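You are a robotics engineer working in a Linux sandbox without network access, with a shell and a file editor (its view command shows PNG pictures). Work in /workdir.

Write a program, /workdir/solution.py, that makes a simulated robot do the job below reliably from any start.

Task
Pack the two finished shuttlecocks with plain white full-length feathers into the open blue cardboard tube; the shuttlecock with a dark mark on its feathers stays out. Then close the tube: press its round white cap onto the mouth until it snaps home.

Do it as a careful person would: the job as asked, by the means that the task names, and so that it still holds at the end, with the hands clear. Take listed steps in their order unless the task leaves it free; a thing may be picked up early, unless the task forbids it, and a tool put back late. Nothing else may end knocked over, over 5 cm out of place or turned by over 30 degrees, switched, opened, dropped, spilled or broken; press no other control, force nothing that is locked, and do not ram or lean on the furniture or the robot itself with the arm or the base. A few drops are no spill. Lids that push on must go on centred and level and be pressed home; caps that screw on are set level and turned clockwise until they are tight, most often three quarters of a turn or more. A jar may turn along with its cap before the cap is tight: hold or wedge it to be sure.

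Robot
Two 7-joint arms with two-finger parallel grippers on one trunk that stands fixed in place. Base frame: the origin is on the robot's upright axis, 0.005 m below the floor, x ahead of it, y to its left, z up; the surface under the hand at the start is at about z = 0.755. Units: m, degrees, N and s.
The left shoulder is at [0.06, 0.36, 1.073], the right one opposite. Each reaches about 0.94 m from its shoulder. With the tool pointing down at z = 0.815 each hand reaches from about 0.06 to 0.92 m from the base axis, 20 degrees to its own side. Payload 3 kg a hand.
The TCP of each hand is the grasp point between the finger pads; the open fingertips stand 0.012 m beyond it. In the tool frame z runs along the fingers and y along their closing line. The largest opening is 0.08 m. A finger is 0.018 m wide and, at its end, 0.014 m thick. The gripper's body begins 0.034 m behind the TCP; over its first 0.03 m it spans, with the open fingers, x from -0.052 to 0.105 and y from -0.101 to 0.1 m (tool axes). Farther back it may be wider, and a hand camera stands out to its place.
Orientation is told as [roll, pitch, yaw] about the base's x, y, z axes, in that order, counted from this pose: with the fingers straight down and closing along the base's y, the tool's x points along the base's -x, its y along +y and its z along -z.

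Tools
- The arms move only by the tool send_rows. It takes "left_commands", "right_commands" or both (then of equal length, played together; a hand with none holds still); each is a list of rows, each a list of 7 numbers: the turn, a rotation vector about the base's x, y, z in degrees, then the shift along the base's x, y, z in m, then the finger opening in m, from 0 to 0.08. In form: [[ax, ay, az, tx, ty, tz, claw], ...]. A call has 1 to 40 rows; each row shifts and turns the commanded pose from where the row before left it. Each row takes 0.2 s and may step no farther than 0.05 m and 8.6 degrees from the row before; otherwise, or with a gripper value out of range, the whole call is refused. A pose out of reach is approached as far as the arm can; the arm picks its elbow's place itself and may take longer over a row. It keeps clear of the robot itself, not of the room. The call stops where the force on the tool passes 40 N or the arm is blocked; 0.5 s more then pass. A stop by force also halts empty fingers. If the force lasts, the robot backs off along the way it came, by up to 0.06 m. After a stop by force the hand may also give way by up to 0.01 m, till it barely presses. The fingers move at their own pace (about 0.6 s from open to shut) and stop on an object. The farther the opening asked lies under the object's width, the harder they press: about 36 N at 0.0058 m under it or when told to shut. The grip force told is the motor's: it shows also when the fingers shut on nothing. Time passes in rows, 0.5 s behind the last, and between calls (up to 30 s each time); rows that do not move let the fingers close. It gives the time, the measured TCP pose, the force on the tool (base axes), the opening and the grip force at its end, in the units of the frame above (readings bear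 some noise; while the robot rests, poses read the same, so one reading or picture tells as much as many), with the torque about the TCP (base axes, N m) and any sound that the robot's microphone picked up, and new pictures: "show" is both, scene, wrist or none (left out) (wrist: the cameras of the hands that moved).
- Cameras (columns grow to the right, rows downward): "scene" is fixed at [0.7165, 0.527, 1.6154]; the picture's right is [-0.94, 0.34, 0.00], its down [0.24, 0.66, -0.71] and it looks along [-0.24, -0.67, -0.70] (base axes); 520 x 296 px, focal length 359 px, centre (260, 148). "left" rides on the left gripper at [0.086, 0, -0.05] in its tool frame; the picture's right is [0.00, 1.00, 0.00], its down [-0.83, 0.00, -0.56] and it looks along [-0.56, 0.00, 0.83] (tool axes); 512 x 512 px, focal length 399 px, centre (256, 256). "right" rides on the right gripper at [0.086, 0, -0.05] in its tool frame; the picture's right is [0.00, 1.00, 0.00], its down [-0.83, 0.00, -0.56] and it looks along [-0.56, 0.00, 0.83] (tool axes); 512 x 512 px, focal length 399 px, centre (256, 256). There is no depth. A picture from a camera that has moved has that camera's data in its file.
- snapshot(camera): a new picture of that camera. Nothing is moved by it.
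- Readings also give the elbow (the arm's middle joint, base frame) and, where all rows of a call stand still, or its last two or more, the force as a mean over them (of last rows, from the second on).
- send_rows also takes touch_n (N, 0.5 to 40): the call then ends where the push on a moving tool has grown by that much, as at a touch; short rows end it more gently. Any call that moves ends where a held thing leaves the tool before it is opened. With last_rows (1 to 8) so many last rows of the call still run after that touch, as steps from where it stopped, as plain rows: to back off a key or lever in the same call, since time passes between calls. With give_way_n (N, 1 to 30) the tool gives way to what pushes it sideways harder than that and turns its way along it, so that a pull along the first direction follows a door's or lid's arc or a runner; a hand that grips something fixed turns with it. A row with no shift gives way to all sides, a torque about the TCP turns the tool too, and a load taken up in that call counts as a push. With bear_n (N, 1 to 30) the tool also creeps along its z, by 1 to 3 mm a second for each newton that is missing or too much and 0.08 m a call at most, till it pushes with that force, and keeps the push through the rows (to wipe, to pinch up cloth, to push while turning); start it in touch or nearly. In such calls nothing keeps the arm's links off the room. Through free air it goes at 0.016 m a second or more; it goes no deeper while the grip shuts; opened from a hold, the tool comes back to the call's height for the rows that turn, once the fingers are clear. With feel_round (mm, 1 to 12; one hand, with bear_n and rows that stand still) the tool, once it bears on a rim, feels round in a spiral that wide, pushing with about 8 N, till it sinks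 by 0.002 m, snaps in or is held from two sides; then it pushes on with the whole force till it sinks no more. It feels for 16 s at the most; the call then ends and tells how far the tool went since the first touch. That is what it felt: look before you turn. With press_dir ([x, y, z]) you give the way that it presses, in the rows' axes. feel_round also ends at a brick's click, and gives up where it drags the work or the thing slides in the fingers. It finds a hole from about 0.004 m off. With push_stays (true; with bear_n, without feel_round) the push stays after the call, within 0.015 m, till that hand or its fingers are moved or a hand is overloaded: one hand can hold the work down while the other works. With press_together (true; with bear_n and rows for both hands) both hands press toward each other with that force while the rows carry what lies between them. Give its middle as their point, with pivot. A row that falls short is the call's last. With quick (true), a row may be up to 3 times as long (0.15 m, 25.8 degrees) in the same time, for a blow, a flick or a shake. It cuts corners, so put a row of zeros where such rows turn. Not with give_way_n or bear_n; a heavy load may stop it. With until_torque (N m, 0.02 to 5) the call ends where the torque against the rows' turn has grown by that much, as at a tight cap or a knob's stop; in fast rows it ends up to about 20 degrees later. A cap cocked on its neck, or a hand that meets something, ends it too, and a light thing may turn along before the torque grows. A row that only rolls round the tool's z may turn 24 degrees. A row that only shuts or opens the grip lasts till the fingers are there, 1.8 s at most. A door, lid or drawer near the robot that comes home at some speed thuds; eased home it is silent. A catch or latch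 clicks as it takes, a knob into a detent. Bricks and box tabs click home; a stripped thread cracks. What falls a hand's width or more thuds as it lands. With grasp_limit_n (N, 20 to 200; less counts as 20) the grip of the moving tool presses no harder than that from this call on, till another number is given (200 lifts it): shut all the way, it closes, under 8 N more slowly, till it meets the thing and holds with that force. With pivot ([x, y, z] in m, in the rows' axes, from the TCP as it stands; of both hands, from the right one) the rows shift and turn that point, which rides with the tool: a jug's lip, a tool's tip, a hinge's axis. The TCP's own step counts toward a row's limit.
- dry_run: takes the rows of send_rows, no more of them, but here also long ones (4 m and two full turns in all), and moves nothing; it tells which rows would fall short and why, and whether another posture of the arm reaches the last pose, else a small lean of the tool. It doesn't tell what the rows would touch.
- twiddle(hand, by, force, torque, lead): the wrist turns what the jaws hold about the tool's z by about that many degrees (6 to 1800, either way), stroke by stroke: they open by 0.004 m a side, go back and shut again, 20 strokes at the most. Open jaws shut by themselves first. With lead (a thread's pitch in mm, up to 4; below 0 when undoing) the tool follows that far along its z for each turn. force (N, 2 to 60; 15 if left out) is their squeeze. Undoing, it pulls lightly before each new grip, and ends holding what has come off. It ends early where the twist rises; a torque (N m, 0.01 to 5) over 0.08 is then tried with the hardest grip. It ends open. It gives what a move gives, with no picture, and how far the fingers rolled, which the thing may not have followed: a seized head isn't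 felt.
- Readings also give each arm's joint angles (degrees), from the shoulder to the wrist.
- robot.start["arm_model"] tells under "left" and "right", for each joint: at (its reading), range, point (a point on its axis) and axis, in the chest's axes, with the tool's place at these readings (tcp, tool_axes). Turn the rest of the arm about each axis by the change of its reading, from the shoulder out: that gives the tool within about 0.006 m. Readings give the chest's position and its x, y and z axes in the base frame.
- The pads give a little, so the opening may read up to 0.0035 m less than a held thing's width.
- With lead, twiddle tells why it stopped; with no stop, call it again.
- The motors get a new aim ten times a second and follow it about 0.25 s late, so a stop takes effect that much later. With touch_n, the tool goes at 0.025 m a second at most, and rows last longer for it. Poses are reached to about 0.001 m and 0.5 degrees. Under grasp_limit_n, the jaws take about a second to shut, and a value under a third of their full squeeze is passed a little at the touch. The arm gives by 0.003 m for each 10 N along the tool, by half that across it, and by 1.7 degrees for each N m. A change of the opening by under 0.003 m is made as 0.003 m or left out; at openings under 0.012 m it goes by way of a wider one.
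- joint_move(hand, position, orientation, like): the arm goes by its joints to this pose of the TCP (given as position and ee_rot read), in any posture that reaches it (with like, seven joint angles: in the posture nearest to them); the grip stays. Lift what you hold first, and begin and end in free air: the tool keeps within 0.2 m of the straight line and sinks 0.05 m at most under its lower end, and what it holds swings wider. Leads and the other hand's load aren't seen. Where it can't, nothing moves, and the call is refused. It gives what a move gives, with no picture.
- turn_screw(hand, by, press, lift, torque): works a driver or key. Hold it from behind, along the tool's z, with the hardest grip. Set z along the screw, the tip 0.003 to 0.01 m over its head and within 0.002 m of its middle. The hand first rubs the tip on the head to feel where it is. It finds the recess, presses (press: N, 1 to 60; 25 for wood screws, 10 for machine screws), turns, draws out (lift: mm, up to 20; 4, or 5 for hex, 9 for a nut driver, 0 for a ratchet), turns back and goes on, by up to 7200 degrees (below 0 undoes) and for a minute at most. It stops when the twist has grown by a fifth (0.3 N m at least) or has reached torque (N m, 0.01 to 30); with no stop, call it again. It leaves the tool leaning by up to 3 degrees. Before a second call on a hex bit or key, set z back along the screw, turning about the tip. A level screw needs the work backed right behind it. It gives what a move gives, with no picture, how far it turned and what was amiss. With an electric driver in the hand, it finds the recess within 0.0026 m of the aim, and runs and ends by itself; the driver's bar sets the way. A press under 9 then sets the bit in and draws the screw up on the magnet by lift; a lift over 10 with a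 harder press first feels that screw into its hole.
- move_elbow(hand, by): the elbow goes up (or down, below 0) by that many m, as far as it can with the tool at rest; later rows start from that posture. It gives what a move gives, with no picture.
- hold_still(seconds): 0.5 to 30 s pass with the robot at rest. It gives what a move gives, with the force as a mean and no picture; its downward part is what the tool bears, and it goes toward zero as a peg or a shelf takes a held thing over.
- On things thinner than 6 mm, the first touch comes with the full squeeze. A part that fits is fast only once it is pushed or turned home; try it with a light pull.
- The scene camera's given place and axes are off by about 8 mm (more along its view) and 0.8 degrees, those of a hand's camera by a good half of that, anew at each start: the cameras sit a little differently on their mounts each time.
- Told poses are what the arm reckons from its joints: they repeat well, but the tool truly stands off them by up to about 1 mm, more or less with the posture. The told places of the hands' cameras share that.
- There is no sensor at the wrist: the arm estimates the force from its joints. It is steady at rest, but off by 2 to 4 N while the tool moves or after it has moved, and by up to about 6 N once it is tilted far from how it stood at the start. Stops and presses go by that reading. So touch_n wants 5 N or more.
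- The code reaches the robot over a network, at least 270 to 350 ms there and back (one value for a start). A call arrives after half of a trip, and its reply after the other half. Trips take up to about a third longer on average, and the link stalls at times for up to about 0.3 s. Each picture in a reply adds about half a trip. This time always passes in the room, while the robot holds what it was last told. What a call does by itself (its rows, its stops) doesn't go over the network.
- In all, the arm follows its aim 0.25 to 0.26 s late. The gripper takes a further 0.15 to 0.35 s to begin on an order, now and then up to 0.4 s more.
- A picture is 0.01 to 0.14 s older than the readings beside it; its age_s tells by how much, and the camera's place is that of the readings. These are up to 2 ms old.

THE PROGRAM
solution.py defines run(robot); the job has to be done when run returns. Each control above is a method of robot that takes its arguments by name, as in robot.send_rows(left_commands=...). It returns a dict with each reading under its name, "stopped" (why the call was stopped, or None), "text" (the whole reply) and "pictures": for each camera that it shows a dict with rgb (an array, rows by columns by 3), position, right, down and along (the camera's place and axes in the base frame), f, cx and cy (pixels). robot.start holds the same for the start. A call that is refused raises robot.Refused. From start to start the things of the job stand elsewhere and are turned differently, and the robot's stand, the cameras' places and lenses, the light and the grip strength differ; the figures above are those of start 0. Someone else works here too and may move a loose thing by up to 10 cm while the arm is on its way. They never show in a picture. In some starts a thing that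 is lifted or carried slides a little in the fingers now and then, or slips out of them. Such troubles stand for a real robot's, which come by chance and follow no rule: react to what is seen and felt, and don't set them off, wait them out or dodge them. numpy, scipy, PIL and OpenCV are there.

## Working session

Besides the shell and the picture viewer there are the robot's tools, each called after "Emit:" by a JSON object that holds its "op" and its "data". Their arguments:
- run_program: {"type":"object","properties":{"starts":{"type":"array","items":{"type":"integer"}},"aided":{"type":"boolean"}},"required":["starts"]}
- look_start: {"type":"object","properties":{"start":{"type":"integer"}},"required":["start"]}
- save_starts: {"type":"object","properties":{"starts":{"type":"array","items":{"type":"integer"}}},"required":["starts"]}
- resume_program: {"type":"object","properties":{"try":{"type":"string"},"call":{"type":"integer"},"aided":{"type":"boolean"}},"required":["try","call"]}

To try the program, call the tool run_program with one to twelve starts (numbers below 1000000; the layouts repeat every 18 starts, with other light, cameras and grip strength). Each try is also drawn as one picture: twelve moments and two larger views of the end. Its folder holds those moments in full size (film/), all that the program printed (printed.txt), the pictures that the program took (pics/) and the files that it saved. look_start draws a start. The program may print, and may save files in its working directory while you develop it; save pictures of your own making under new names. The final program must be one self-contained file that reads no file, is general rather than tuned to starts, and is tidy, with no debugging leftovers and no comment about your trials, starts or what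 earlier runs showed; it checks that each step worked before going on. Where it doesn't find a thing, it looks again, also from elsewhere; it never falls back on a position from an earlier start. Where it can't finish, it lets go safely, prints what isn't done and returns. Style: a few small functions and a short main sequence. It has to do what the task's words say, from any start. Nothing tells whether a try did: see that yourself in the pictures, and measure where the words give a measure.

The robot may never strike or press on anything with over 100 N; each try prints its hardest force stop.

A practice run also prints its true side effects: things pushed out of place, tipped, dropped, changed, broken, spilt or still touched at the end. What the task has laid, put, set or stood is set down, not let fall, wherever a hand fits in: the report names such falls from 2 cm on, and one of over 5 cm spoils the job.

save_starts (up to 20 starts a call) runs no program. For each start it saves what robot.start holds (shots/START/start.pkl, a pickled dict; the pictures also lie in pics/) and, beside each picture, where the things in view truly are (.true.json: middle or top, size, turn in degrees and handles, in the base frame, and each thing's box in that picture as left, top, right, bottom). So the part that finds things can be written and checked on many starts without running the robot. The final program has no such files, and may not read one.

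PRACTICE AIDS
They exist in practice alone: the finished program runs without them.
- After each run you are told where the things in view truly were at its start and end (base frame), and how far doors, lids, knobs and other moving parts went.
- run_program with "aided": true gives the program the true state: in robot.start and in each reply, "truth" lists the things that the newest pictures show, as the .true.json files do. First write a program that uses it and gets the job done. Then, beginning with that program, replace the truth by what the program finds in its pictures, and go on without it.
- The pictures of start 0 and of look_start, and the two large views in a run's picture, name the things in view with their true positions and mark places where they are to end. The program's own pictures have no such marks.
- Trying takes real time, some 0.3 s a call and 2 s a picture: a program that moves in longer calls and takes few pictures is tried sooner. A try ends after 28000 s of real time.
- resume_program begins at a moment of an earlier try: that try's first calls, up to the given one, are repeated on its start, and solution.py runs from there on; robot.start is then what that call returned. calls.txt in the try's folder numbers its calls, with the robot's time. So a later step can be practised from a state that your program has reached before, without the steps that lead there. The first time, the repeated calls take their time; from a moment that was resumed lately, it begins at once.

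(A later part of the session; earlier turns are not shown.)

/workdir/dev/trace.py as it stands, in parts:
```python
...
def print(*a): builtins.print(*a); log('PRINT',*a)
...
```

```bash
cd /workdir; sed -n 800,1200p solution.py
```

```text
# ---------------------------------------------------------------- reaching for things

def carry_height(cell, thing):
    return cell.tube.top[2] + 0.05 if thing.kind == "cap" and not thing.upturned else cell.safe_height


def at_tube(cell, arm, thing, pitch):
    return cell.stance(arm, cell.tube.top + 0.015 * UP, pitch, carry_height(cell, thing), thing)


def routes_to_tube(cell, thing):
    """An arm, a pose to take a thing in, and a pose in which it is upright over the tube."""
    point = thing.top - GRIP_DEPTH * thing.axis * (thing.kind != "cap")
    for arm, pitch in product(cell.arms, range(-50, 51, 5)):
        if thing.kind == "lying":
            side = np.sign(pitch + 0.1)
            grasp = Pose(point, pitch - side * LYING_TILT, bearing(-side * thing.axis))
        elif -45 <= pitch <= 0 and not thing.upturned and not thing.askew:
            grasp = cell.stance(arm, point, pitch, carry_height(cell, thing), thing)
        else:
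            continue
        yield arm, grasp, at_tube(cell, arm, thing, pitch)


def routes_to_bench(cell, thing, skew):
    """The same for laying a fallen thing where it is handier, or for standing an upturned cap on its edge."""
    turns = {skew, -skew, 180 + skew, 180 - skew}  # of the hand against the way the thing leans
    if thing.askew:
        for arm, spot, pitch in product(cell.arms, cell.free_spots(thing, CAP_HEIGHT), range(-40, 11, 10)):
            release = cell.stance(arm, spot, pitch, carry_height(cell, thing), thing)
            yield from ((arm, Pose(thing.top, pitch, turned_yaw(thing, turn)), release) for turn in turns)
    if thing.upturned:
        for arm, spot, yaw in product(cell.arms, cell.free_spots(thing, CAP_RADIUS), range(-120, 121, 20)):
            yield arm, cell.stance(arm, thing.top, -25, cell.safe_height, thing), Pose(spot, 65, yaw)
    places = [lying(spot, yaw) for spot in cell.free_spots(thing, LYING_HEIGHT) for yaw in (-80, -40, 0, 40, 80)]
    if thing.kind == "lying" and places:
        goal = min(places, key=lambda place: min(effort(cell, thing, route) for route in routes_to_tube(cell, place)))
        for arm, pitch, turn in product(cell.arms, range(-30, 31, 10), turns):
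            yield arm, by_cork(thing, pitch, turn), by_cork(goal, pitch, turn)


def turned_yaw(thing, turn):
    return bearing(heading(bearing(thing.axis) + turn))


def by_cork(shuttlecock, pitch, turn):
    cork = shuttlecock.top - CORK_MIDDLE * shuttlecock.axis
    return Pose(cork + 0.003 * UP, pitch, turned_yaw(shuttlecock, turn))


def hovering(thing, grasp):
    """The pose from which the hand has its last look at a thing."""
    return backed(grasp, 0.06 if thing.kind == "standing" else 0.085)


def effort(cell, thing, route):
    return sum(cell.strain(route[0], pose, carry_height(cell, thing), thing) for pose in route[1:])


def plan(cell, thing):
    """The easiest route for a thing that the arm can follow."""
    lift = carry_height(cell, thing)
    for routes in [routes_to_tube(cell, thing)] + [routes_to_bench(cell, thing, skew) for skew in (0, 25, 45)]:
        possible = [route for route in routes if effort(cell, thing, route) < np.inf]
        for arm, grasp, release in sorted(possible, key=lambda route: effort(cell, thing, route))[:20]:
            cell.use(arm)
            near = hovering(thing, grasp)
            if arm.can_follow(arm.raised(near, lift), near, grasp, at_height(grasp, lift), at_height(release, lift),
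                              release):
                return arm, grasp, release
    cell.doubted.append(thing.top)
    raise Setback("neither hand can take the next thing to the tube")


def look_past_tube(cell, arm):
    """A new view, which has to show that the tube still stands where it did."""
    view = arm.look()
    if tube_has_moved(view, cell.tube):
        raise Setback("the tube has been moved")
    return view


def find_again(cell, view, thing):
    """A thing as a close view shows it; what else the view shows is noted too."""
    if cell.is_on_tube(thing):
        fresh = [cap for cap in [fit_cap(view, thing, 0.008)] if cap.score > 0.4]
    else:
        fresh = find_things(view, cell.bench, [thing])
    others = [old._replace(score=0.0) for old in cell.things if old is not thing]
    cell.things = distinct(fresh + others)
    alike = [new for new in fresh if (new.kind == "cap") == (thing.kind == "cap")
             and all(np.linalg.norm(new.top - other.top) > 0.03 for other in others)]
    if not alike:
        cell.doubted.append(thing.top)
        raise Setback("a thing is no longer where it was seen")
    return min(alike, key=lambda new: apart(new.top, thing.top))


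def approach(cell, thing):
    """Bring an open hand close over a thing and look again, following the thing if it has been moved."""
    for _ in range(4):
        arm, grasp, release = plan(cell, thing)
        near, height = hovering(thing, grasp), cell.tube.top[2] + 0.07
        arm.travel(arm.raised(near, height), height)
        look_past_tube(cell, cell.arms[1])
        arm.move(near)
        old, thing = thing, find_again(cell, look_past_tube(cell, arm), thing)
        grasp = grasp._replace(point=grasp.point + thing.top - old.top)
        if lies_alike(thing, old) and effort(cell, thing, (arm, grasp)) < np.inf:
            return arm, thing, grasp, release
    raise Setback("a thing was seen somewhere else at every look")


def carry_to_tube(cell, arm, thing, upright):
    """Bring the held thing upright over the tube's mouth, following the tube if it has been moved."""
    height = carry_height(cell, thing)
    for _ in range(4):
        pose = at_tube(cell, arm, thing, upright)
        if cell.strain(arm, pose, height, thing) == np.inf:
            break
        lookout = pose._replace(pitch=min(upright, 0))  # the camera has to see past the held thing
        arm.travel(at_height(lookout, height), height)
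        view = arm.look()
        held = Thing(thing.kind, arm.tcp + 0.002 * UP)
        hidden = grown(covered(view, held, CAP_SHAPE if thing.kind == "cap" else FEATHERS + CORK), 15)
        tube = fit_tube(view, cell.tube.top, hidden)
        if tube.score < 0.25:
            tube = seek_tube(cell, arm, pose)
        cell.tube = tube._replace(axis=UP)
        if not arm.holding:
            raise Setback("the held thing has slipped out")
        if apart(pose.point, tube.top) < 0.008:
            over = pose._replace(point=np.append(tube.top[:2], height))
            arm.move(over)
            return over
    raise Setback("the tube cannot be reached with this grasp")


def set_down(cell, arm, pose, height=None):
    """Carry the held thing at a height to a pose, and lower it until it touches."""
    arm.travel(at_height(pose, pose.point[2] + 0.015), height or cell.safe_height)
    arm.shift(-0.022 * UP, step=0.002, touch_n=6)


def seek_tube(cell, arm, pose):
    """Find the tube from farther back, looking past the held thing on either side."""
    for aside in (0.08, -0.08):
        spot = pose.point + aside * heading(pose.yaw + 90) + 0.03 * heading(pose.yaw)
        arm.move(backed(Pose(spot, np.clip(pose.pitch, -40, -25), pose.yaw), 0.2))
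        tube = fit_tube(arm.look(), cell.tube.top)
        if tube.score > 0.4:
            return tube
    raise Setback("the tube is no longer where it was seen")


# ---------------------------------------------------------------- the steps of the job

def look_at_mouth(cell, arm):
    """Draw the open hand back from the tube's mouth and see how it is left."""
    arm.move(backed(arm.pose, 0.03), backed(Pose(cell.tube.top, np.clip(arm.pose.pitch, -38, -25), arm.pose.yaw), 0.08))
    return see_tube(arm.look(), cell.tube.top)


def pack_shuttlecock(cell):
    if not cell.mouth_clear:
        raise Setback("the mouth of the tube is not clear")
    arm, shuttlecock, grasp, release = approach(cell, cell.seen("standing", "lying")[0])
    arm.move(grasp, step=0.015)
    if release.point[2] < cell.tube.top[2]:
        arm.grip(2 * CORK_RADIUS + 0.002)
        set_down(cell, arm, release)
        arm.set_claw(OPEN)
        raise Setback("a fallen shuttlecock had to be laid where the hand can take it")
    arm.grip(GRIP_WIDTH)
    try:
        over = carry_to_tube(cell, arm, shuttlecock, release.pitch)
        arm.move(at_height(over, cell.tube.top[2] + 0.019), step=0.012)
    except Setback:
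        arm.stay(3)
        cell.slipped_at_mouth += not arm.holding and apart(arm.tcp, cell.tube.top) < 0.08
        raise
    arm.set_claw(OPEN)
    if not look_at_mouth(cell, arm)[2]:
        cell.slipped_at_mouth += 1
        raise Setback("the shuttlecock was not seen to go down the tube")
    cell.packed += 1


def take_cap(arm, cap, grasp):
    """The cap barely fits between the open fingers, so they come down beside it and slide round it."""
    tilt = np.radians(abs(grasp.pitch))
    over_top = (0.0122 * np.cos(tilt) + 0.009 * np.sin(tilt) + FINGER_GAP - CAP_HEIGHT) * UP
    ahead, across = heading(grasp.yaw), heading(grasp.yaw + 90)
    arm.open_wide()
    arm.move(grasp._replace(point=cap.top + over_top - 0.03 * ahead + 0.02 * UP))
    if arm.shift((-0.02 if cap.askew else -0.035) * UP, step=0.0015, touch_n=6):
        arm.shift(FINGER_GAP * UP)
    seen = cap
    for _ in range(5):
        seen = fit_cap(arm.look(), cap._replace(top=seen.top), 0.012)
        way = seen.top + over_top - arm.tcp
        if seen.score < 0.22 or abs(way[2]) > 0.007:
            break
        if np.linalg.norm(way[:2]) < 0.003:
            arm.shift(-0.012 * UP, step=0.001, touch_n=6)
            return arm.grip(2 * CAP_RADIUS)
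        arm.shift(across * (way @ across))
        arm.shift(ahead * (way @ ahead), step=0.004)
        if cap.askew:
            return arm.grip(2 * CAP_RADIUS)
    raise Setback("the cap did not come between the fingers")


def turn_over(cell, arm, release):
    """Stand the held cap on its edge, lean it past the upright on the bench, and let it settle hollow side down."""
    drag = 0.021 * heading(release.yaw)
    set_down(cell, arm, release._replace(point=release.point - drag))
    arm.shift(drag, step=0.001, bear_n=10, press_dir=[0, 0, -1])
    arm.shift(0.0035 * UP)
    arm.open_wide()
    leave_cap(arm)


def lay_flat(cell, arm, cap, release):
    """Lay down a cap that is held askew; a second touch with open fingers levels it."""
    set_down(cell, arm, release, carry_height(cell, cap))
    arm.open_wide()
    arm.shift(-0.015 * UP, step=0.002, touch_n=6)
    leave_cap(arm)


def leave_cap(arm):
    """Lift the open fingers off the cap, then close them a little: a cap stuck between them shows as held."""
    arm.shift(0.09 * UP, step=0.005)
    arm.set_claw(0.06)


def seating(cap, tube):
    """Where the cap's lower edge is from the tube's mouth: the offset across the tube, and the height."""
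    offset = cap.top - CAP_HEIGHT * cap.axis - tube.top
    return offset - tube.axis * (offset @ tube.axis), offset @ tube.axis


def is_seated(cap, tube, slack=0.0):
    across, height = seating(cap, tube)
    highest = height + CAP_RADIUS * np.linalg.norm(cap.axis - tube.axis)
    return np.linalg.norm(across) < 0.002 + slack and -CAP_HEIGHT - slack < highest < -0.004 + slack


def seat_cap(cell, arm):
    """Centre and level the held cap over the mouth by sight, and ease it down over the rim."""
    in_hand, misses, descents = np.zeros(3), 0, 0
    for _ in range(50):
        view = arm.look()
        cap = fit_cap(view, Thing("cap", arm.tcp + in_hand), 0.008)
        tube = fit_tube(view, cell.tube.top, grown(covered(view, cap, CAP_SHAPE), 5))
        if not arm.holding or cap.score < 0.35 or tube.score < 0.08 or descents > 6:
            break
        if is_seated(cap, tube):
            cell.tube = tube._replace(axis=UP)
            return
        in_hand, (across, height) = cap.top - arm.tcp, seating(cap, tube)
        lean = np.degrees((cap.axis - tube.axis) @ heading(arm.pose.yaw))
        levelled = arm.pose._replace(pitch=arm.pose.pitch - lean)
        if height < 0.0015:
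            arm.shift((0.006 - height) * UP, step=0.004)
        elif abs(lean) > 2.5 and arm.stretch(levelled) < STRETCHED:
            arm.move(levelled)
        elif height > 0.007 or np.linalg.norm(across) > 0.0015:
            arm.shift((0.004 - height) * UP - across, step=0.01)
        elif np.linalg.norm(across) > 0.00032 + 0.00003 * misses:
            arm.nudge(-across / 2)
            misses += 1
        else:
            arm.stay(12, bear_n=8, press_dir=[0, 0, -1])
            misses, descents = 0, descents + 1
    raise Setback("the cap did not go over the rim")


def press_cap(cell, arm):
    """Press on the middle of the seated cap until it snaps home, then see that it sits right."""
    arm.open_wide()
    arm.shift((cell.tube.top[2] + 0.03 - arm.tcp[2]) * UP, step=0.01)
    above = arm.pose._replace(point=cell.tube.top + 0.03 * UP)
    arm.set_claw(0.03)
    for force in (30, 35):
        arm.move(above)
        arm.shift(-0.036 * UP, step=0.0015, touch_n=force)
        if arm.heard_snap:
            break
    arm.shift(0.03 * UP)
    arm.set_claw(OPEN)
    _, cap, _ = look_at_mouth(cell, arm)
    if cap is None or cap.askew:
        raise Setback("the cap does not sit on the tube")
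    if not any(arm.heard_snap for arm in cell.arms):
        raise Setback("the cap has not snapped home")


def close_tube(cell):
    if not cell.seen("cap"):
        raise Setback("the cap is nowhere to be seen")
    arm, cap, grasp, release = approach(cell, cell.seen("cap")[0])
    if cap.askew or not cell.is_on_tube(cap):
        take_cap(arm, cap, grasp)
        if cap.upturned:
            turn_over(cell, arm, release)
            raise Setback("the cap lay hollow side up and had to be turned over")
        if cap.askew:
            lay_flat(cell, arm, cap, release)
            raise Setback("the cap lay askew on the tube and had to be taken off")
        carry_to_tube(cell, arm, cap, release.pitch)
        seat_cap(cell, arm)
    press_cap(cell, arm)


def let_go(cell):
    """Put whatever the working hand holds back where it was taken, and open the hand."""
    arm = cell.arms[0]
    arm.stay(3)
    if arm.holding:
        with suppress(Setback):
            set_down(cell, arm, arm.gripped_at)
        arm.open_wide()
    arm.set_claw(OPEN)


def advance(cell):
    """Do the next step of the job; tells whether it was the last."""
    survey(cell)
    if cell.packed < SHUTTLECOCKS and cell.seen("standing", "lying"):
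        pack_shuttlecock(cell)
        return False
    if cell.packed + cell.slipped_at_mouth < SHUTTLECOCKS:
        raise Setback("a plain shuttlecock is nowhere to be seen")
    close_tube(cell)
    return True


def run(robot):
    cell, closed, setbacks = Cell(robot), False, 0
    while not closed and setbacks < MOST_SETBACKS:
        try:
            closed = advance(cell)
        except (Setback, robot.Refused) as setback:
            print(f"Setback: {setback}")
            setbacks += 1
            let_go(cell)
    with suppress(Setback):
        cell.withdraw(cell.arms[0])
    if closed:
        print("Done: the plain shuttlecocks are in the tube and the cap has snapped home.")
    else:
        print(f"Not done: {cell.packed} of {SHUTTLECOCKS} shuttlecocks are packed and the tube is not closed.")
```

```bash
cd /workdir; python3 - <<'E'
import ast,re
s=open('solution.py').read()
t=ast.parse(s)
names=set()
for n in ast.walk(t):
    if isinstance(n,(ast.FunctionDef,ast.ClassDef)): names.add(n.name)
    if isinstance(n,ast.Name) and isinstance(n.ctx,ast.Store): names.add(n.id)
    if isinstance(n,ast.Attribute) and isinstance(n.ctx,ast.Store): names.add(n.attr)
    if isinstance(n,ast.alias): names.add(n.asname or n.name)
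    if isinstance(n,ast.arg): names.add(n.arg)
for k in sorted(names):
    if len(re.findall(r'\b'+k+r'\b',s))<2: print('unused',k)
E
grep -n -i "open(\|pickle\|truth\|debug\|start [0-9]" solution.py; md5sum solution.py
```

```text
547:    def wide_open(self):
69b0a7d4cb508f659c49b3d1511d68c4  solution.py
```

Emit:
{"op": "run_program", "data": {"starts": [3006,3007,3008,3009,3010,3011,3012,3013,3014,3015,3016,3017]}}

```text
start 3006: the program ran to its end; ended at 179 s after 87 calls; force stops 0; side effects: none; picture: runs/066_start3006/film.png
truly, at the start (base frame, m): shuttlecock middle [0.488, 0.161, 0.783], turned -38.0 degrees; shuttlecock tube middle [0.775, -0.131, 0.855], turned 76.0 degrees; shuttlecock middle [0.567, -0.033, 0.783], turned -56.0 degrees
truly, at the end (base frame, m): shuttlecock tube middle [0.775, -0.131, 0.855], turned 76.0 degrees
Done: the plain shuttlecocks are in the tube and the cap has snapped home.

start 3007: the program ran to its end; ended at 186 s after 89 calls; force stops 0; side effects: none; picture: runs/066_start3007/film.png
truly, at the start (base frame, m): shuttlecock middle [0.463, 0.105, 0.788], turned 24.0 degrees; shuttlecock tube middle [0.857, -0.013, 0.86], turned -84.0 degrees; shuttlecock middle [0.772, -0.146, 0.788], turned 131.0 degrees
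truly, at the end (base frame, m): shuttlecock tube middle [0.857, -0.013, 0.86], turned -84.0 degrees
Done: the plain shuttlecocks are in the tube and the cap has snapped home.

start 3008: the program ran to its end; ended at 185 s after 89 calls; force stops 0; side effects: none; picture: runs/066_start3008/film.png
truly, at the start (base frame, m): shuttlecock middle [0.43, 0.256, 0.788], turned 131.0 degrees; shuttlecock tube middle [0.578, 0.183, 0.861], turned -19.0 degrees; shuttlecock middle [0.448, 0.06, 0.788], turned 173.0 degrees; tube cap middle [0.516, -0.045, 0.753], turned -86.0 degrees
truly, at the end (base frame, m): shuttlecock tube middle [0.579, 0.183, 0.861], turned -19.0 degrees; tube cap middle [0.579, 0.183, 0.972], turned -73.0 degrees
Done: the plain shuttlecocks are in the tube and the cap has snapped home.

start 3009: the program ran to its end; ended at 193 s after 89 calls; force stops 0; side effects: none; picture: runs/066_start3009/film.png
truly, at the start (base frame, m): shuttlecock middle [0.483, 0.223, 0.789], turned -126.0 degrees; shuttlecock tube middle [0.656, -0.078, 0.861], turned -131.0 degrees; shuttlecock middle [0.496, 0.063, 0.789], turned -26.0 degrees
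truly, at the end (base frame, m): shuttlecock tube middle [0.657, -0.078, 0.861], turned -131.0 degrees
Done: the plain shuttlecocks are in the tube and the cap has snapped home.

start 3010: the program ran to its end; ended at 175 s after 91 calls; force stops 0; side effects: none; picture: runs/066_start3010/film.png
truly, at the start (base frame, m): shuttlecock middle [0.598, 0.12, 0.792], turned 12.0 degrees; shuttlecock tube middle [0.644, -0.099, 0.864], turned 175.0 degrees; shuttlecock middle [0.517, 0.024, 0.792], turned -101.0 degrees
truly, at the end (base frame, m): shuttlecock tube middle [0.644, -0.099, 0.864], turned 175.0 degrees
Done: the plain shuttlecocks are in the tube and the cap has snapped home.

start 3011: the program ran to its end; ended at 192 s after 87 calls; force stops 0; side effects: none; picture: runs/066_start3011/film.png
truly, at the start (base frame, m): shuttlecock middle [0.53, 0.206, 0.789], turned -69.0 degrees; shuttlecock tube middle [0.754, -0.218, 0.861], turned 20.0 degrees; shuttlecock middle [0.455, -0.095, 0.789], turned -147.0 degrees
truly, at the end (base frame, m): shuttlecock tube middle [0.755, -0.218, 0.861], turned 20.0 degrees; feather middle [0.521, -0.53, 0.765], turned 169.0 degrees; feather middle [0.523, -0.513, 0.764], turned 151.0 degrees
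Done: the plain shuttlecocks are in the tube and the cap has snapped home.

start 3012: the program ran to its end; ended at 208 s after 95 calls; force stops 0; side effects: none; picture: runs/066_start3012/film.png
truly, at the start (base frame, m): shuttlecock middle [0.699, 0.107, 0.793], turned -1.0 degrees; shuttlecock tube middle [0.796, -0.058, 0.866], turned -74.0 degrees; shuttlecock middle [0.512, -0.083, 0.793], turned 140.0 degrees
truly, at the end (base frame, m): shuttlecock tube middle [0.797, -0.057, 0.866], turned -74.0 degrees
Done: the plain shuttlecocks are in the tube and the cap has snapped home.

start 3013: the program ran to its end; ended at 189 s after 92 calls; force stops 0; side effects: none; picture: runs/066_start3013/film.png
truly, at the start (base frame, m): shuttlecock middle [0.436, 0.275, 0.795], turned 155.0 degrees; shuttlecock tube middle [0.622, 0.153, 0.868], turned -113.0 degrees; shuttlecock middle [0.434, 0.036, 0.795], turned 52.0 degrees
truly, at the end (base frame, m): shuttlecock tube middle [0.622, 0.153, 0.868], turned -113.0 degrees; tube cap middle [0.622, 0.153, 0.979], turned -77.0 degrees
Done: the plain shuttlecocks are in the tube and the cap has snapped home.

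start 3014: the program ran to its end; ended at 191 s after 86 calls; force stops 0; side effects: none; picture: runs/066_start3014/film.png
truly, at the start (base frame, m): shuttlecock middle [0.537, 0.093, 0.785], turned -155.0 degrees; shuttlecock tube middle [0.774, 0.032, 0.858], turned -48.0 degrees; shuttlecock middle [0.63, 0.125, 0.785], turned 177.0 degrees
truly, at the end (base frame, m): shuttlecock tube middle [0.775, 0.032, 0.858], turned -48.0 degrees
Done: the plain shuttlecocks are in the tube and the cap has snapped home.

start 3015: the program ran to its end; ended at 243 s after 124 calls; force stops 0; side effects: none; picture: runs/066_start3015/film.png
truly, at the start (base frame, m): shuttlecock middle [0.412, 0.118, 0.791], turned 152.0 degrees; shuttlecock tube middle [0.821, 0.02, 0.863], turned -93.0 degrees; shuttlecock middle [0.514, 0.205, 0.791], turned -21.0 degrees
truly, at the end (base frame, m): shuttlecock tube middle [0.821, 0.02, 0.863], turned -93.0 degrees
Setback: stopped in row 9 (left hand): the held thing left the tool; the commanded pose is now the measured one
Done: the plain shuttlecocks are in the tube and the cap has snapped home.

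start 3016: the program ran to its end; ended at 254 s after 117 calls; force stops 0; side effects: none; picture: runs/066_start3016/film.png
truly, at the start (base frame, m): shuttlecock middle [0.701, 0.312, 0.791], turned 29.0 degrees; shuttlecock tube middle [0.658, 0.115, 0.864], turned 115.0 degrees; shuttlecock middle [0.693, 0.218, 0.791], turned 95.0 degrees
truly, at the end (base frame, m): shuttlecock tube middle [0.659, 0.115, 0.864], turned 115.0 degrees; feather middle [0.501, -0.413, 0.767], turned 172.0 degrees; feather middle [0.497, -0.447, 0.76], turned -143.0 degrees; feather middle [0.525, -0.413, 0.768], turned -178.0 degrees; feather middle [0.507, -0.446, 0.761], turned -148.0 degrees
Setback: stopped in row 5 (left hand): the held thing left the tool; the commanded pose is now the measured one
Done: the plain shuttlecocks are in the tube and the cap has snapped home.

start 3017: the program ran to its end; ended at 262 s after 118 calls; force stops 0; side effects: none; picture: runs/066_start3017/film.png
truly, at the start (base frame, m): shuttlecock middle [0.575, 0.201, 0.786], turned -56.0 degrees; shuttlecock tube middle [0.792, 0.061, 0.858], turned -125.0 degrees; shuttlecock middle [0.446, 0.012, 0.786], turned 171.0 degrees
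truly, at the end (base frame, m): shuttlecock tube middle [0.793, 0.06, 0.858], turned -125.0 degrees
Setback: stopped in row 9 (left hand): the held thing left the tool; the commanded pose is now the measured one
Done: the plain shuttlecocks are in the tube and the cap has snapped home.
```

```bash
cd /workdir; for s in 3015 3016 3017; do echo == $s; ls runs/066_start$s; ls runs/066_start$s/pics | wc -l; grep -n "left the tool" -B4 -A3 runs/066_start$s/calls.txt | cut -c1-220; done; ls runs/066_start3015/film; head -5 runs/066_start3015/calls.txt | cut -c1-300; cat dev/end.py
```

```text
== 3015
calls.txt
film
film.png
pics
printed.txt
solution.py
84
== 3016
calls.txt
film
film.png
pics
printed.txt
solution.py
76
== 3017
calls.txt
film
film.png
pics
printed.txt
solution.py
72
00_0s.png
01_22s.png
02_37s.png
03_57s.png
04_76s.png
05_89s.png
06_108s.png
07_123s.png
08_146s.png
09_182s.png
10_206s.png
11_243s.png
1 2.4 s send_rows
2 3.8 s send_rows
3 4.0 s snapshot
4 7.0 s send_rows
5 10.6 s send_rows
import sys
from lib import *
ims=[]
for p in sys.argv[1:]:
  for d in sorted(glob.glob(p)):
    L=pickle.load(open(d+'/views.pkl','rb')); f=cv2.imread(sorted(glob.glob(d+'/film/*'))[-1])
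    ims.append(np.hstack([cv2.resize(f,(316,180),interpolation=cv2.INTER_AREA),small(np.ascontiguousarray(L[-1]['pic']['rgb'][...,::-1]),180,d.split('start')[-1])]))
sheet(ims,3)
```

View /workdir/runs/066_start3015/film.png

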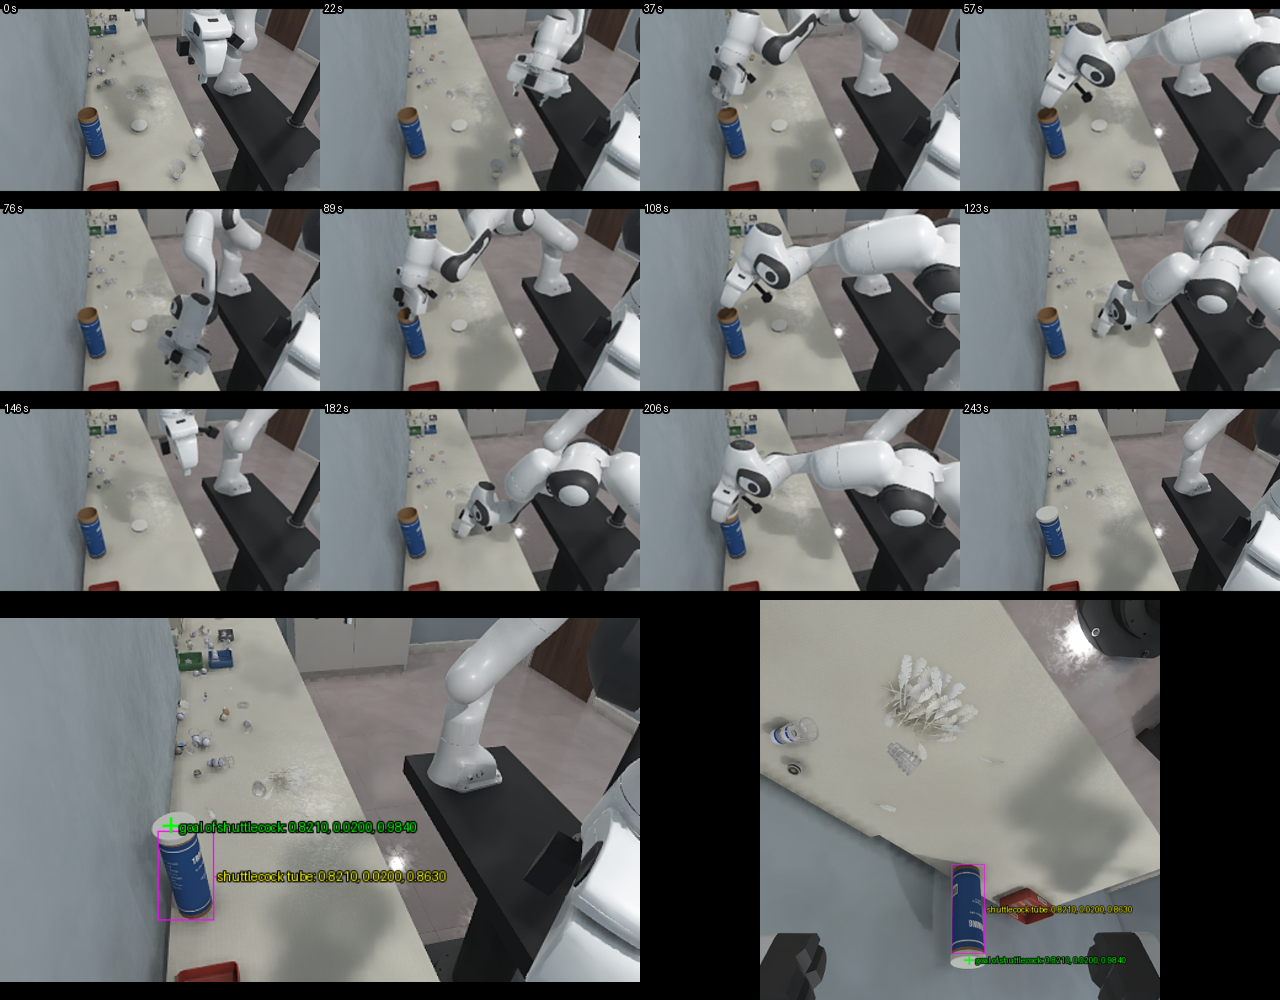

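```bash
cd /workdir; cat > dev/end2.py <<'E'
import sys,glob,cv2,numpy as np
ims=[]
for p in sys.argv[1:]:
  for d in sorted(glob.glob(p)):
    f=cv2.imread(sorted(glob.glob(d+'/film/*'))[-1]); g=cv2.imread(sorted(glob.glob(d+'/pics/*.png'))[-1])
    g=cv2.resize(g,(200,200),interpolation=cv2.INTER_AREA); cv2.putText(g,d.split('start')[-1],(4,16),0,0.55,(0,255,255),2)
    ims.append(np.hstack([cv2.resize(f,(352,200),interpolation=cv2.INTER_AREA),g]))
while len(ims)%3: ims.append(ims[0]*0)
cv2.imwrite('/workdir/dev/m.png',np.vstack([np.hstack(ims[i:i+3]) for i in range(0,len(ims),3)]))
E
python3 dev/end2.py 'runs/066_*'; ls runs/066_start3016/pics/*.png | tr '\n' ' ' | sed 's#runs/066_start3016/pics/##g'; for s in 3016 3017; do cat runs/066_start$s/printed.txt; done
```

```text
000_left.png 000_right.png 000_scene.png 004_left.png 008_right.png 010_right.png 015_right.png 018_left.png 023_left.png 030_left.png 032_left.png 036_right.png 039_right.png 044_right.png 047_left.png 052_left.png 059_left.png 061_left.png 065_right.png 068_right.png 073_right.png 076_left.png 082_left.png 085_left.png 094_left.png 099_right.png 101_right.png 106_right.png 108_left.png 114_left.png 118_left.png 122_left.png 125_left.png 127_left.png 129_left.png 131_left.png 134_left.png 144_left.png Setback: stopped in row 5 (left hand): the held thing left the tool; the commanded pose is now the measured one
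Done: the plain shuttlecocks are in the tube and the cap has snapped home.
Setback: stopped in row 9 (left hand): the held thing left the tool; the commanded pose is now the measured one
Done: the plain shuttlecocks are in the tube and the cap has snapped home.
```

View /workdir/dev/m.png

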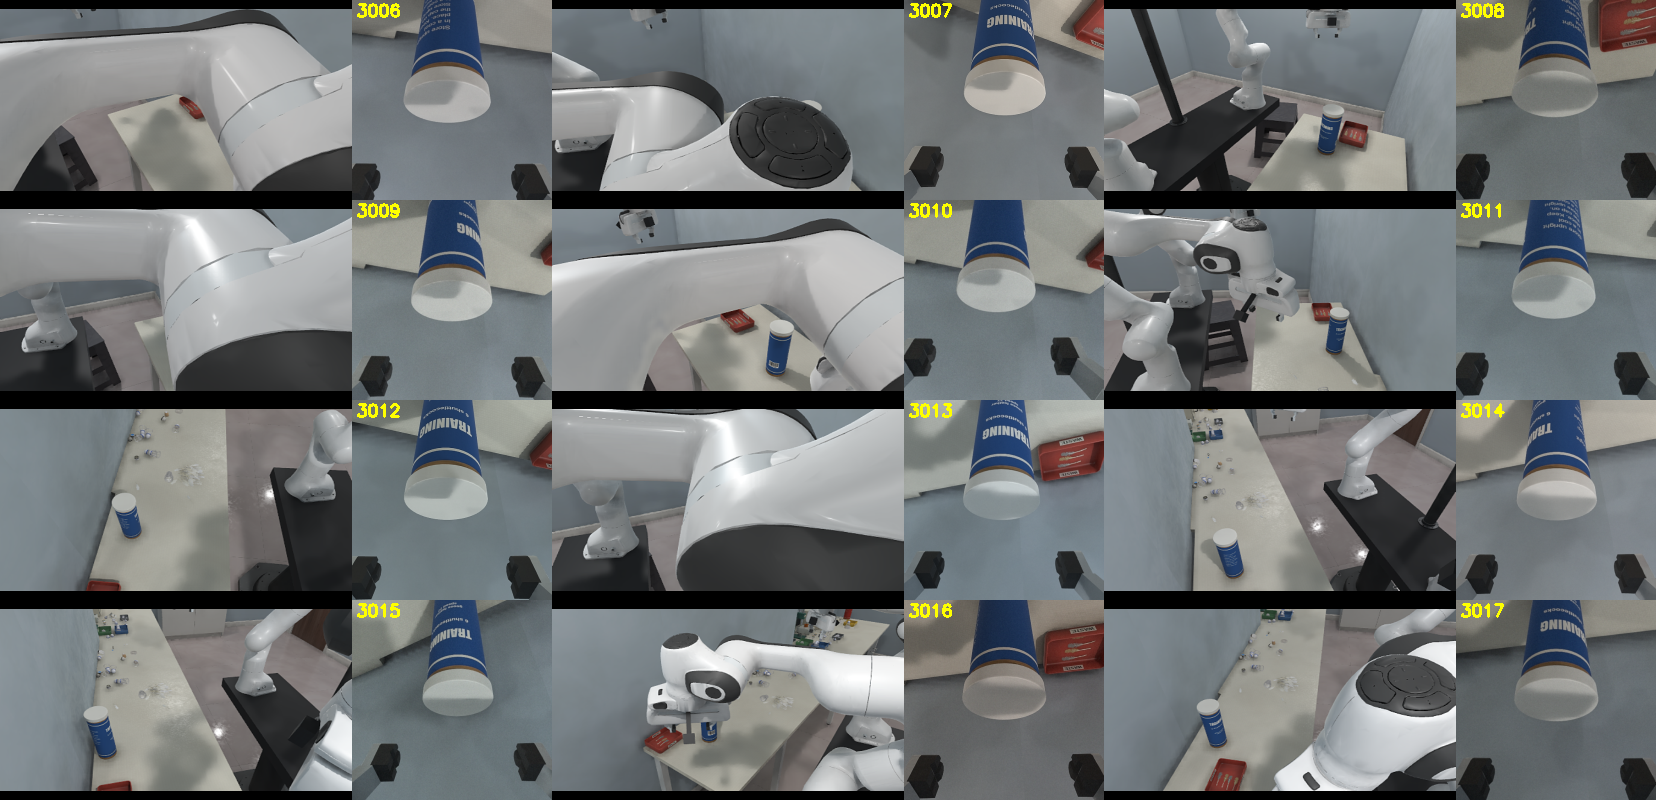

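View /workdir/runs/066_start3016/film.png

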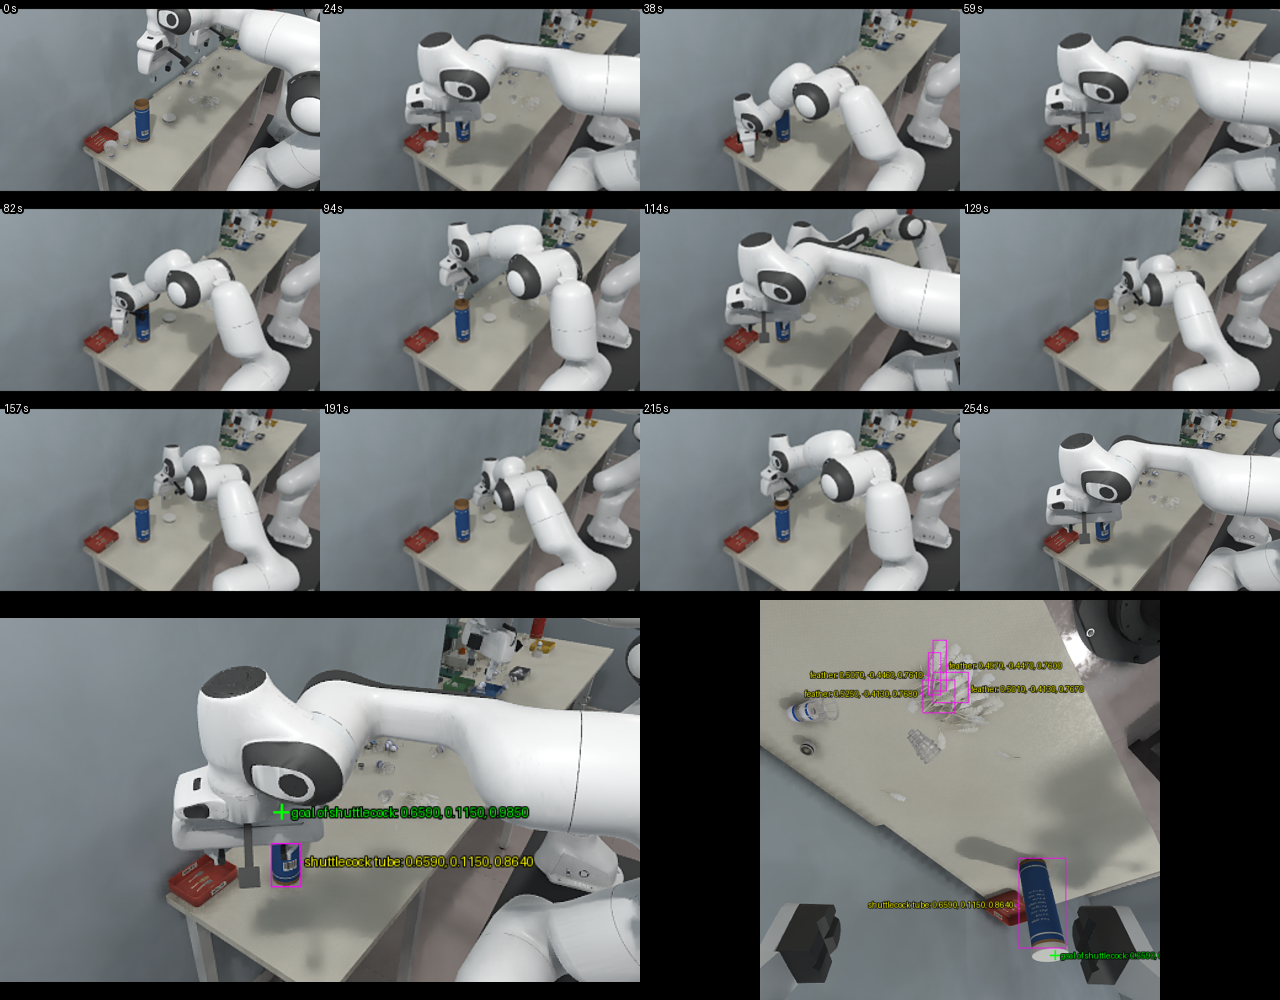

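View /workdir/runs/066_start3017/film.png

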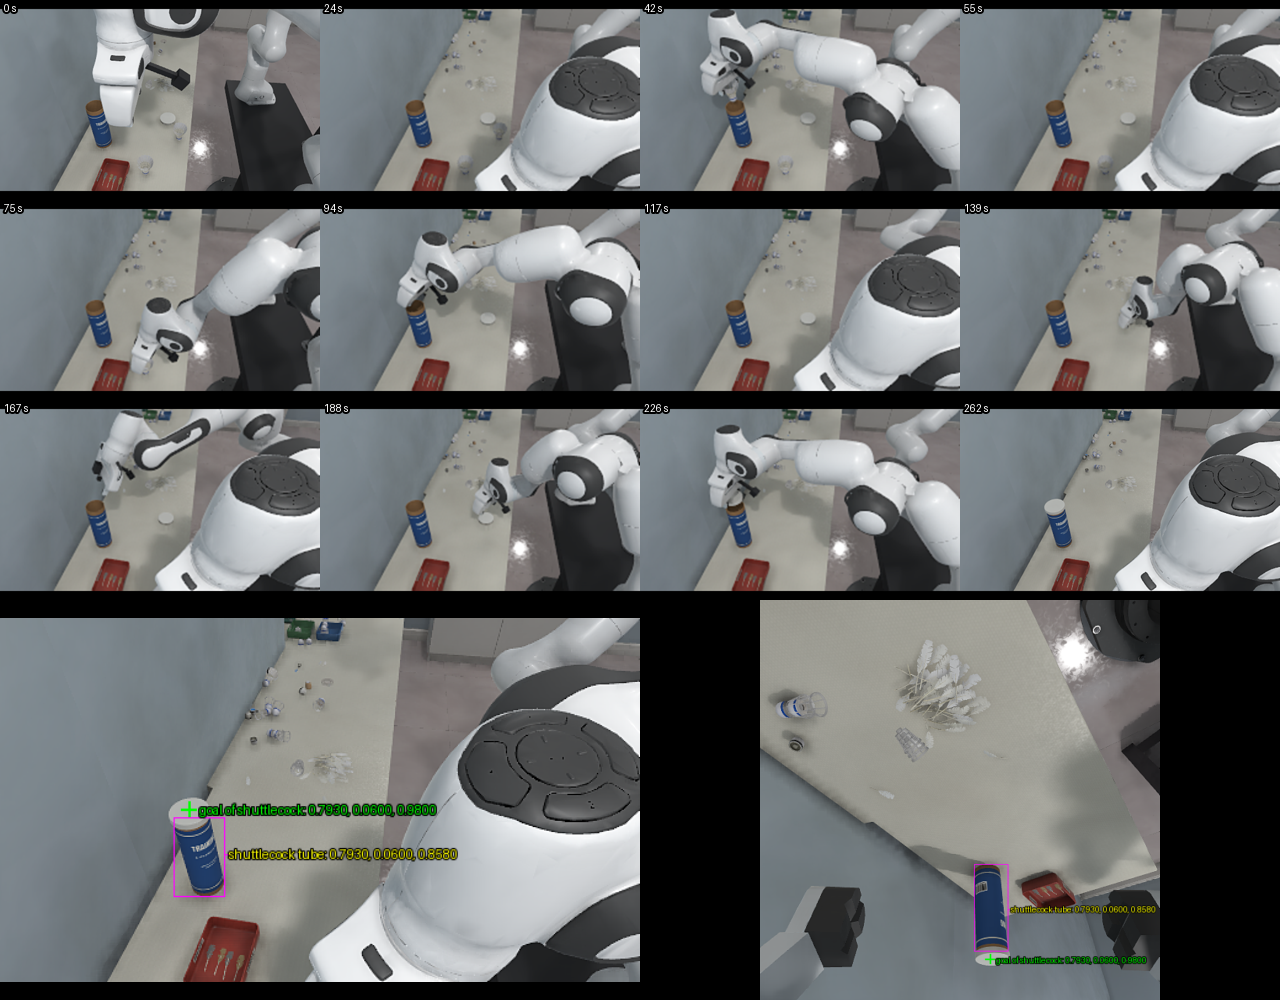

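Emit:
{"op": "run_program", "data": {"starts": [3018,3019,3020,3021,3022,3023,3024,3025,3026,3027,3028,3029]}}

```text
start 3018: the program ran to its end; ended at 182 s after 90 calls; force stops 1, the hardest at 40 N; side effects: none; picture: runs/067_start3018/film.png
truly, at the start (base frame, m): shuttlecock middle [0.648, 0.025, 0.797], turned 66.0 degrees; shuttlecock tube middle [0.71, -0.107, 0.869], turned -30.0 degrees; shuttlecock middle [0.573, -0.08, 0.797], turned 63.0 degrees
truly, at the end (base frame, m): shuttlecock tube middle [0.71, -0.107, 0.869], turned -30.0 degrees; feather middle [0.541, -0.492, 0.773], turned 168.0 degrees; feather middle [0.514, -0.478, 0.765], turned -129.0 degrees; feather middle [0.543, -0.475, 0.772], turned 150.0 degrees; feather middle [0.565, -0.495, 0.774], turned 178.0 degrees; feather middle [0.544, -0.502, 0.767], turned 119.0 degrees; feather middle [0.559, -0.466, 0.769], turned -161.0 degrees
Done: the plain shuttlecocks are in the tube and the cap has snapped home.

start 3019: the program ran to its end; ended at 187 s after 86 calls; force stops 0; side effects: none; picture: runs/067_start3019/film.png
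truly, at the start (base frame, m): shuttlecock middle [0.489, 0.102, 0.783], turned -60.0 degrees; shuttlecock tube middle [0.606, 0.185, 0.855], turned 69.0 degrees; shuttlecock middle [0.477, 0.217, 0.783], turned 160.0 degrees
truly, at the end (base frame, m): shuttlecock tube middle [0.606, 0.185, 0.855], turned 69.0 degrees; tube cap middle [0.606, 0.185, 0.966], turned -85.0 degrees
Done: the plain shuttlecocks are in the tube and the cap has snapped home.

start 3020: the program ran to its end; ended at 183 s after 94 calls; force stops 0; side effects: none; picture: runs/067_start3020/film.png
truly, at the start (base frame, m): shuttlecock middle [0.676, 0.133, 0.787], turned 141.0 degrees; shuttlecock tube middle [0.685, -0.02, 0.86], turned -164.0 degrees; shuttlecock middle [0.5, 0.101, 0.787], turned -84.0 degrees
truly, at the end (base frame, m): shuttlecock tube middle [0.685, -0.02, 0.86], turned -164.0 degrees
Done: the plain shuttlecocks are in the tube and the cap has snapped home.

start 3021: the program ran to its end; ended at 214 s after 94 calls; force stops 0; side effects: none; picture: runs/067_start3021/film.png
truly, at the start (base frame, m): shuttlecock middle [0.476, 0.322, 0.783], turned 48.0 degrees; shuttlecock tube middle [0.724, 0.039, 0.856], turned -17.0 degrees; shuttlecock middle [0.428, -0.041, 0.783], turned -55.0 degrees
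truly, at the end (base frame, m): shuttlecock tube middle [0.725, 0.039, 0.856], turned -16.0 degrees
Done: the plain shuttlecocks are in the tube and the cap has snapped home.

start 3022: the program ran to its end; ended at 203 s after 90 calls; force stops 0; side effects: none; picture: runs/067_start3022/film.png
truly, at the start (base frame, m): shuttlecock middle [0.75, -0.057, 0.799], turned -13.0 degrees; shuttlecock tube middle [0.84, 0.075, 0.872], turned 97.0 degrees; shuttlecock middle [0.472, 0.165, 0.799], turned 120.0 degrees
truly, at the end (base frame, m): shuttlecock tube middle [0.84, 0.075, 0.872], turned 97.0 degrees; feather middle [0.547, -0.451, 0.775], turned 170.0 degrees; feather middle [0.52, -0.438, 0.767], turned -128.0 degrees; feather middle [0.541, -0.485, 0.768], turned -146.0 degrees; feather middle [0.549, -0.433, 0.774], turned 152.0 degrees; feather middle [0.571, -0.453, 0.776], turned 179.0 degrees; feather middle [0.55, -0.46, 0.769], turned 121.0 degrees
Done: the plain shuttlecocks are in the tube and the cap has snapped home.

start 3023: the program ran to its end; ended at 174 s after 87 calls; force stops 0; side effects: none; picture: runs/067_start3023/film.png
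truly, at the start (base frame, m): shuttlecock middle [0.527, -0.013, 0.789], turned -154.0 degrees; shuttlecock tube middle [0.731, -0.256, 0.861], turned 157.0 degrees; shuttlecock middle [0.64, 0.005, 0.789], turned -137.0 degrees
truly, at the end (base frame, m): shuttlecock tube middle [0.732, -0.256, 0.861], turned 157.0 degrees
Done: the plain shuttlecocks are in the tube and the cap has snapped home.

start 3024: the program ran to its end; ended at 200 s after 93 calls; force stops 0; side effects: none; picture: runs/067_start3024/film.png
truly, at the start (base frame, m): shuttlecock middle [0.488, 0.161, 0.79], turned -38.0 degrees; shuttlecock tube middle [0.775, -0.131, 0.862], turned 76.0 degrees; shuttlecock middle [0.567, -0.033, 0.79], turned -56.0 degrees
truly, at the end (base frame, m): shuttlecock tube middle [0.776, -0.131, 0.862], turned 76.0 degrees
Done: the plain shuttlecocks are in the tube and the cap has snapped home.

start 3025: the program ran to its end; ended at 280 s after 122 calls; force stops 0; side effects: none; picture: runs/067_start3025/film.png
truly, at the start (base frame, m): shuttlecock middle [0.463, 0.105, 0.792], turned 24.0 degrees; shuttlecock tube middle [0.857, -0.013, 0.864], turned -84.0 degrees; shuttlecock middle [0.772, -0.146, 0.792], turned 131.0 degrees
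truly, at the end (base frame, m): shuttlecock tube middle [0.857, -0.013, 0.864], turned -84.0 degrees
Setback: stopped in row 9 (right hand): the held thing left the tool; the commanded pose is now the measured one
Done: the plain shuttlecocks are in the tube and the cap has snapped home.

start 3026: the program ran to its end; ended at 188 s after 97 calls; force stops 0; side effects: none; picture: runs/067_start3026/film.png
truly, at the start (base frame, m): shuttlecock middle [0.43, 0.256, 0.784], turned 131.0 degrees; shuttlecock tube middle [0.578, 0.183, 0.857], turned -19.0 degrees; shuttlecock middle [0.448, 0.06, 0.784], turned 173.0 degrees
truly, at the end (base frame, m): shuttlecock tube middle [0.579, 0.183, 0.857], turned -19.0 degrees; tube cap middle [0.579, 0.183, 0.968], turned -68.0 degrees
Done: the plain shuttlecocks are in the tube and the cap has snapped home.

start 3027: the program ran to its end; ended at 172 s after 87 calls; force stops 0; side effects: none; picture: runs/067_start3027/film.png
truly, at the start (base frame, m): shuttlecock middle [0.483, 0.223, 0.79], turned -126.0 degrees; shuttlecock tube middle [0.657, -0.078, 0.862], turned -131.0 degrees; shuttlecock middle [0.496, 0.063, 0.79], turned -26.0 degrees
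truly, at the end (base frame, m): shuttlecock tube middle [0.657, -0.077, 0.862], turned -131.0 degrees
Done: the plain shuttlecocks are in the tube and the cap has snapped home.

start 3028: the program ran to its end; ended at 186 s after 91 calls; force stops 0; side effects: none; picture: runs/067_start3028/film.png
truly, at the start (base frame, m): shuttlecock middle [0.598, 0.12, 0.796], turned 12.0 degrees; shuttlecock tube middle [0.644, -0.099, 0.869], turned 175.0 degrees; shuttlecock middle [0.517, 0.024, 0.796], turned -101.0 degrees
truly, at the end (base frame, m): shuttlecock tube middle [0.644, -0.099, 0.869], turned 175.0 degrees; feather middle [0.533, -0.435, 0.772], turned 171.0 degrees; feather middle [0.505, -0.422, 0.765], turned -126.0 degrees; feather middle [0.528, -0.469, 0.765], turned -144.0 degrees; feather middle [0.557, -0.436, 0.773], turned -179.0 degrees; feather middle [0.534, -0.417, 0.771], turned 154.0 degrees
Done: the plain shuttlecocks are in the tube and the cap has snapped home.

start 3029: the program ran to its end; ended at 240 s after 112 calls; force stops 0; side effects: none; picture: runs/067_start3029/film.png
truly, at the start (base frame, m): shuttlecock middle [0.53, 0.206, 0.799], turned -69.0 degrees; shuttlecock tube middle [0.754, -0.218, 0.871], turned 20.0 degrees; shuttlecock middle [0.455, -0.095, 0.799], turned -147.0 degrees
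truly, at the end (base frame, m): shuttlecock tube middle [0.755, -0.218, 0.871], turned 20.0 degrees; feather middle [0.521, -0.53, 0.774], turned 169.0 degrees; feather middle [0.523, -0.513, 0.774], turned 151.0 degrees; feather middle [0.494, -0.516, 0.767], turned -129.0 degrees; feather middle [0.512, -0.493, 0.768], turned 147.0 degrees; feather middle [0.545, -0.532, 0.775], turned 178.0 degrees; feather middle [0.539, -0.503, 0.771], turned -160.0 degrees; feather middle [0.524, -0.54, 0.769], turned 120.0 degrees; feather middle [0.499, -0.495, 0.758], turned 180.0 degrees; feather middle [0.501, -0.515, 0.759], turned -174.0 degrees; feather middle [0.531, -0.491, 0.767], turned 172.0 degrees; feather middle [0.547, -0.529, 0.771], turned 145.0 degrees; feather middle [0.558, -0.524, 0.772], turned 166.0 degrees; feather middle [0.505, -0.527, 0.76], turned -176.0 degrees; feather middle [0.509, -0.467, 0.759], turned 161.0 degrees; feather middle [0.544, -0.515, 0.766], turned -164.0 degrees
Setback: the fingers did not close on the middle of the thing
Done: the plain shuttlecocks are in the tube and the cap has snapped home.
```

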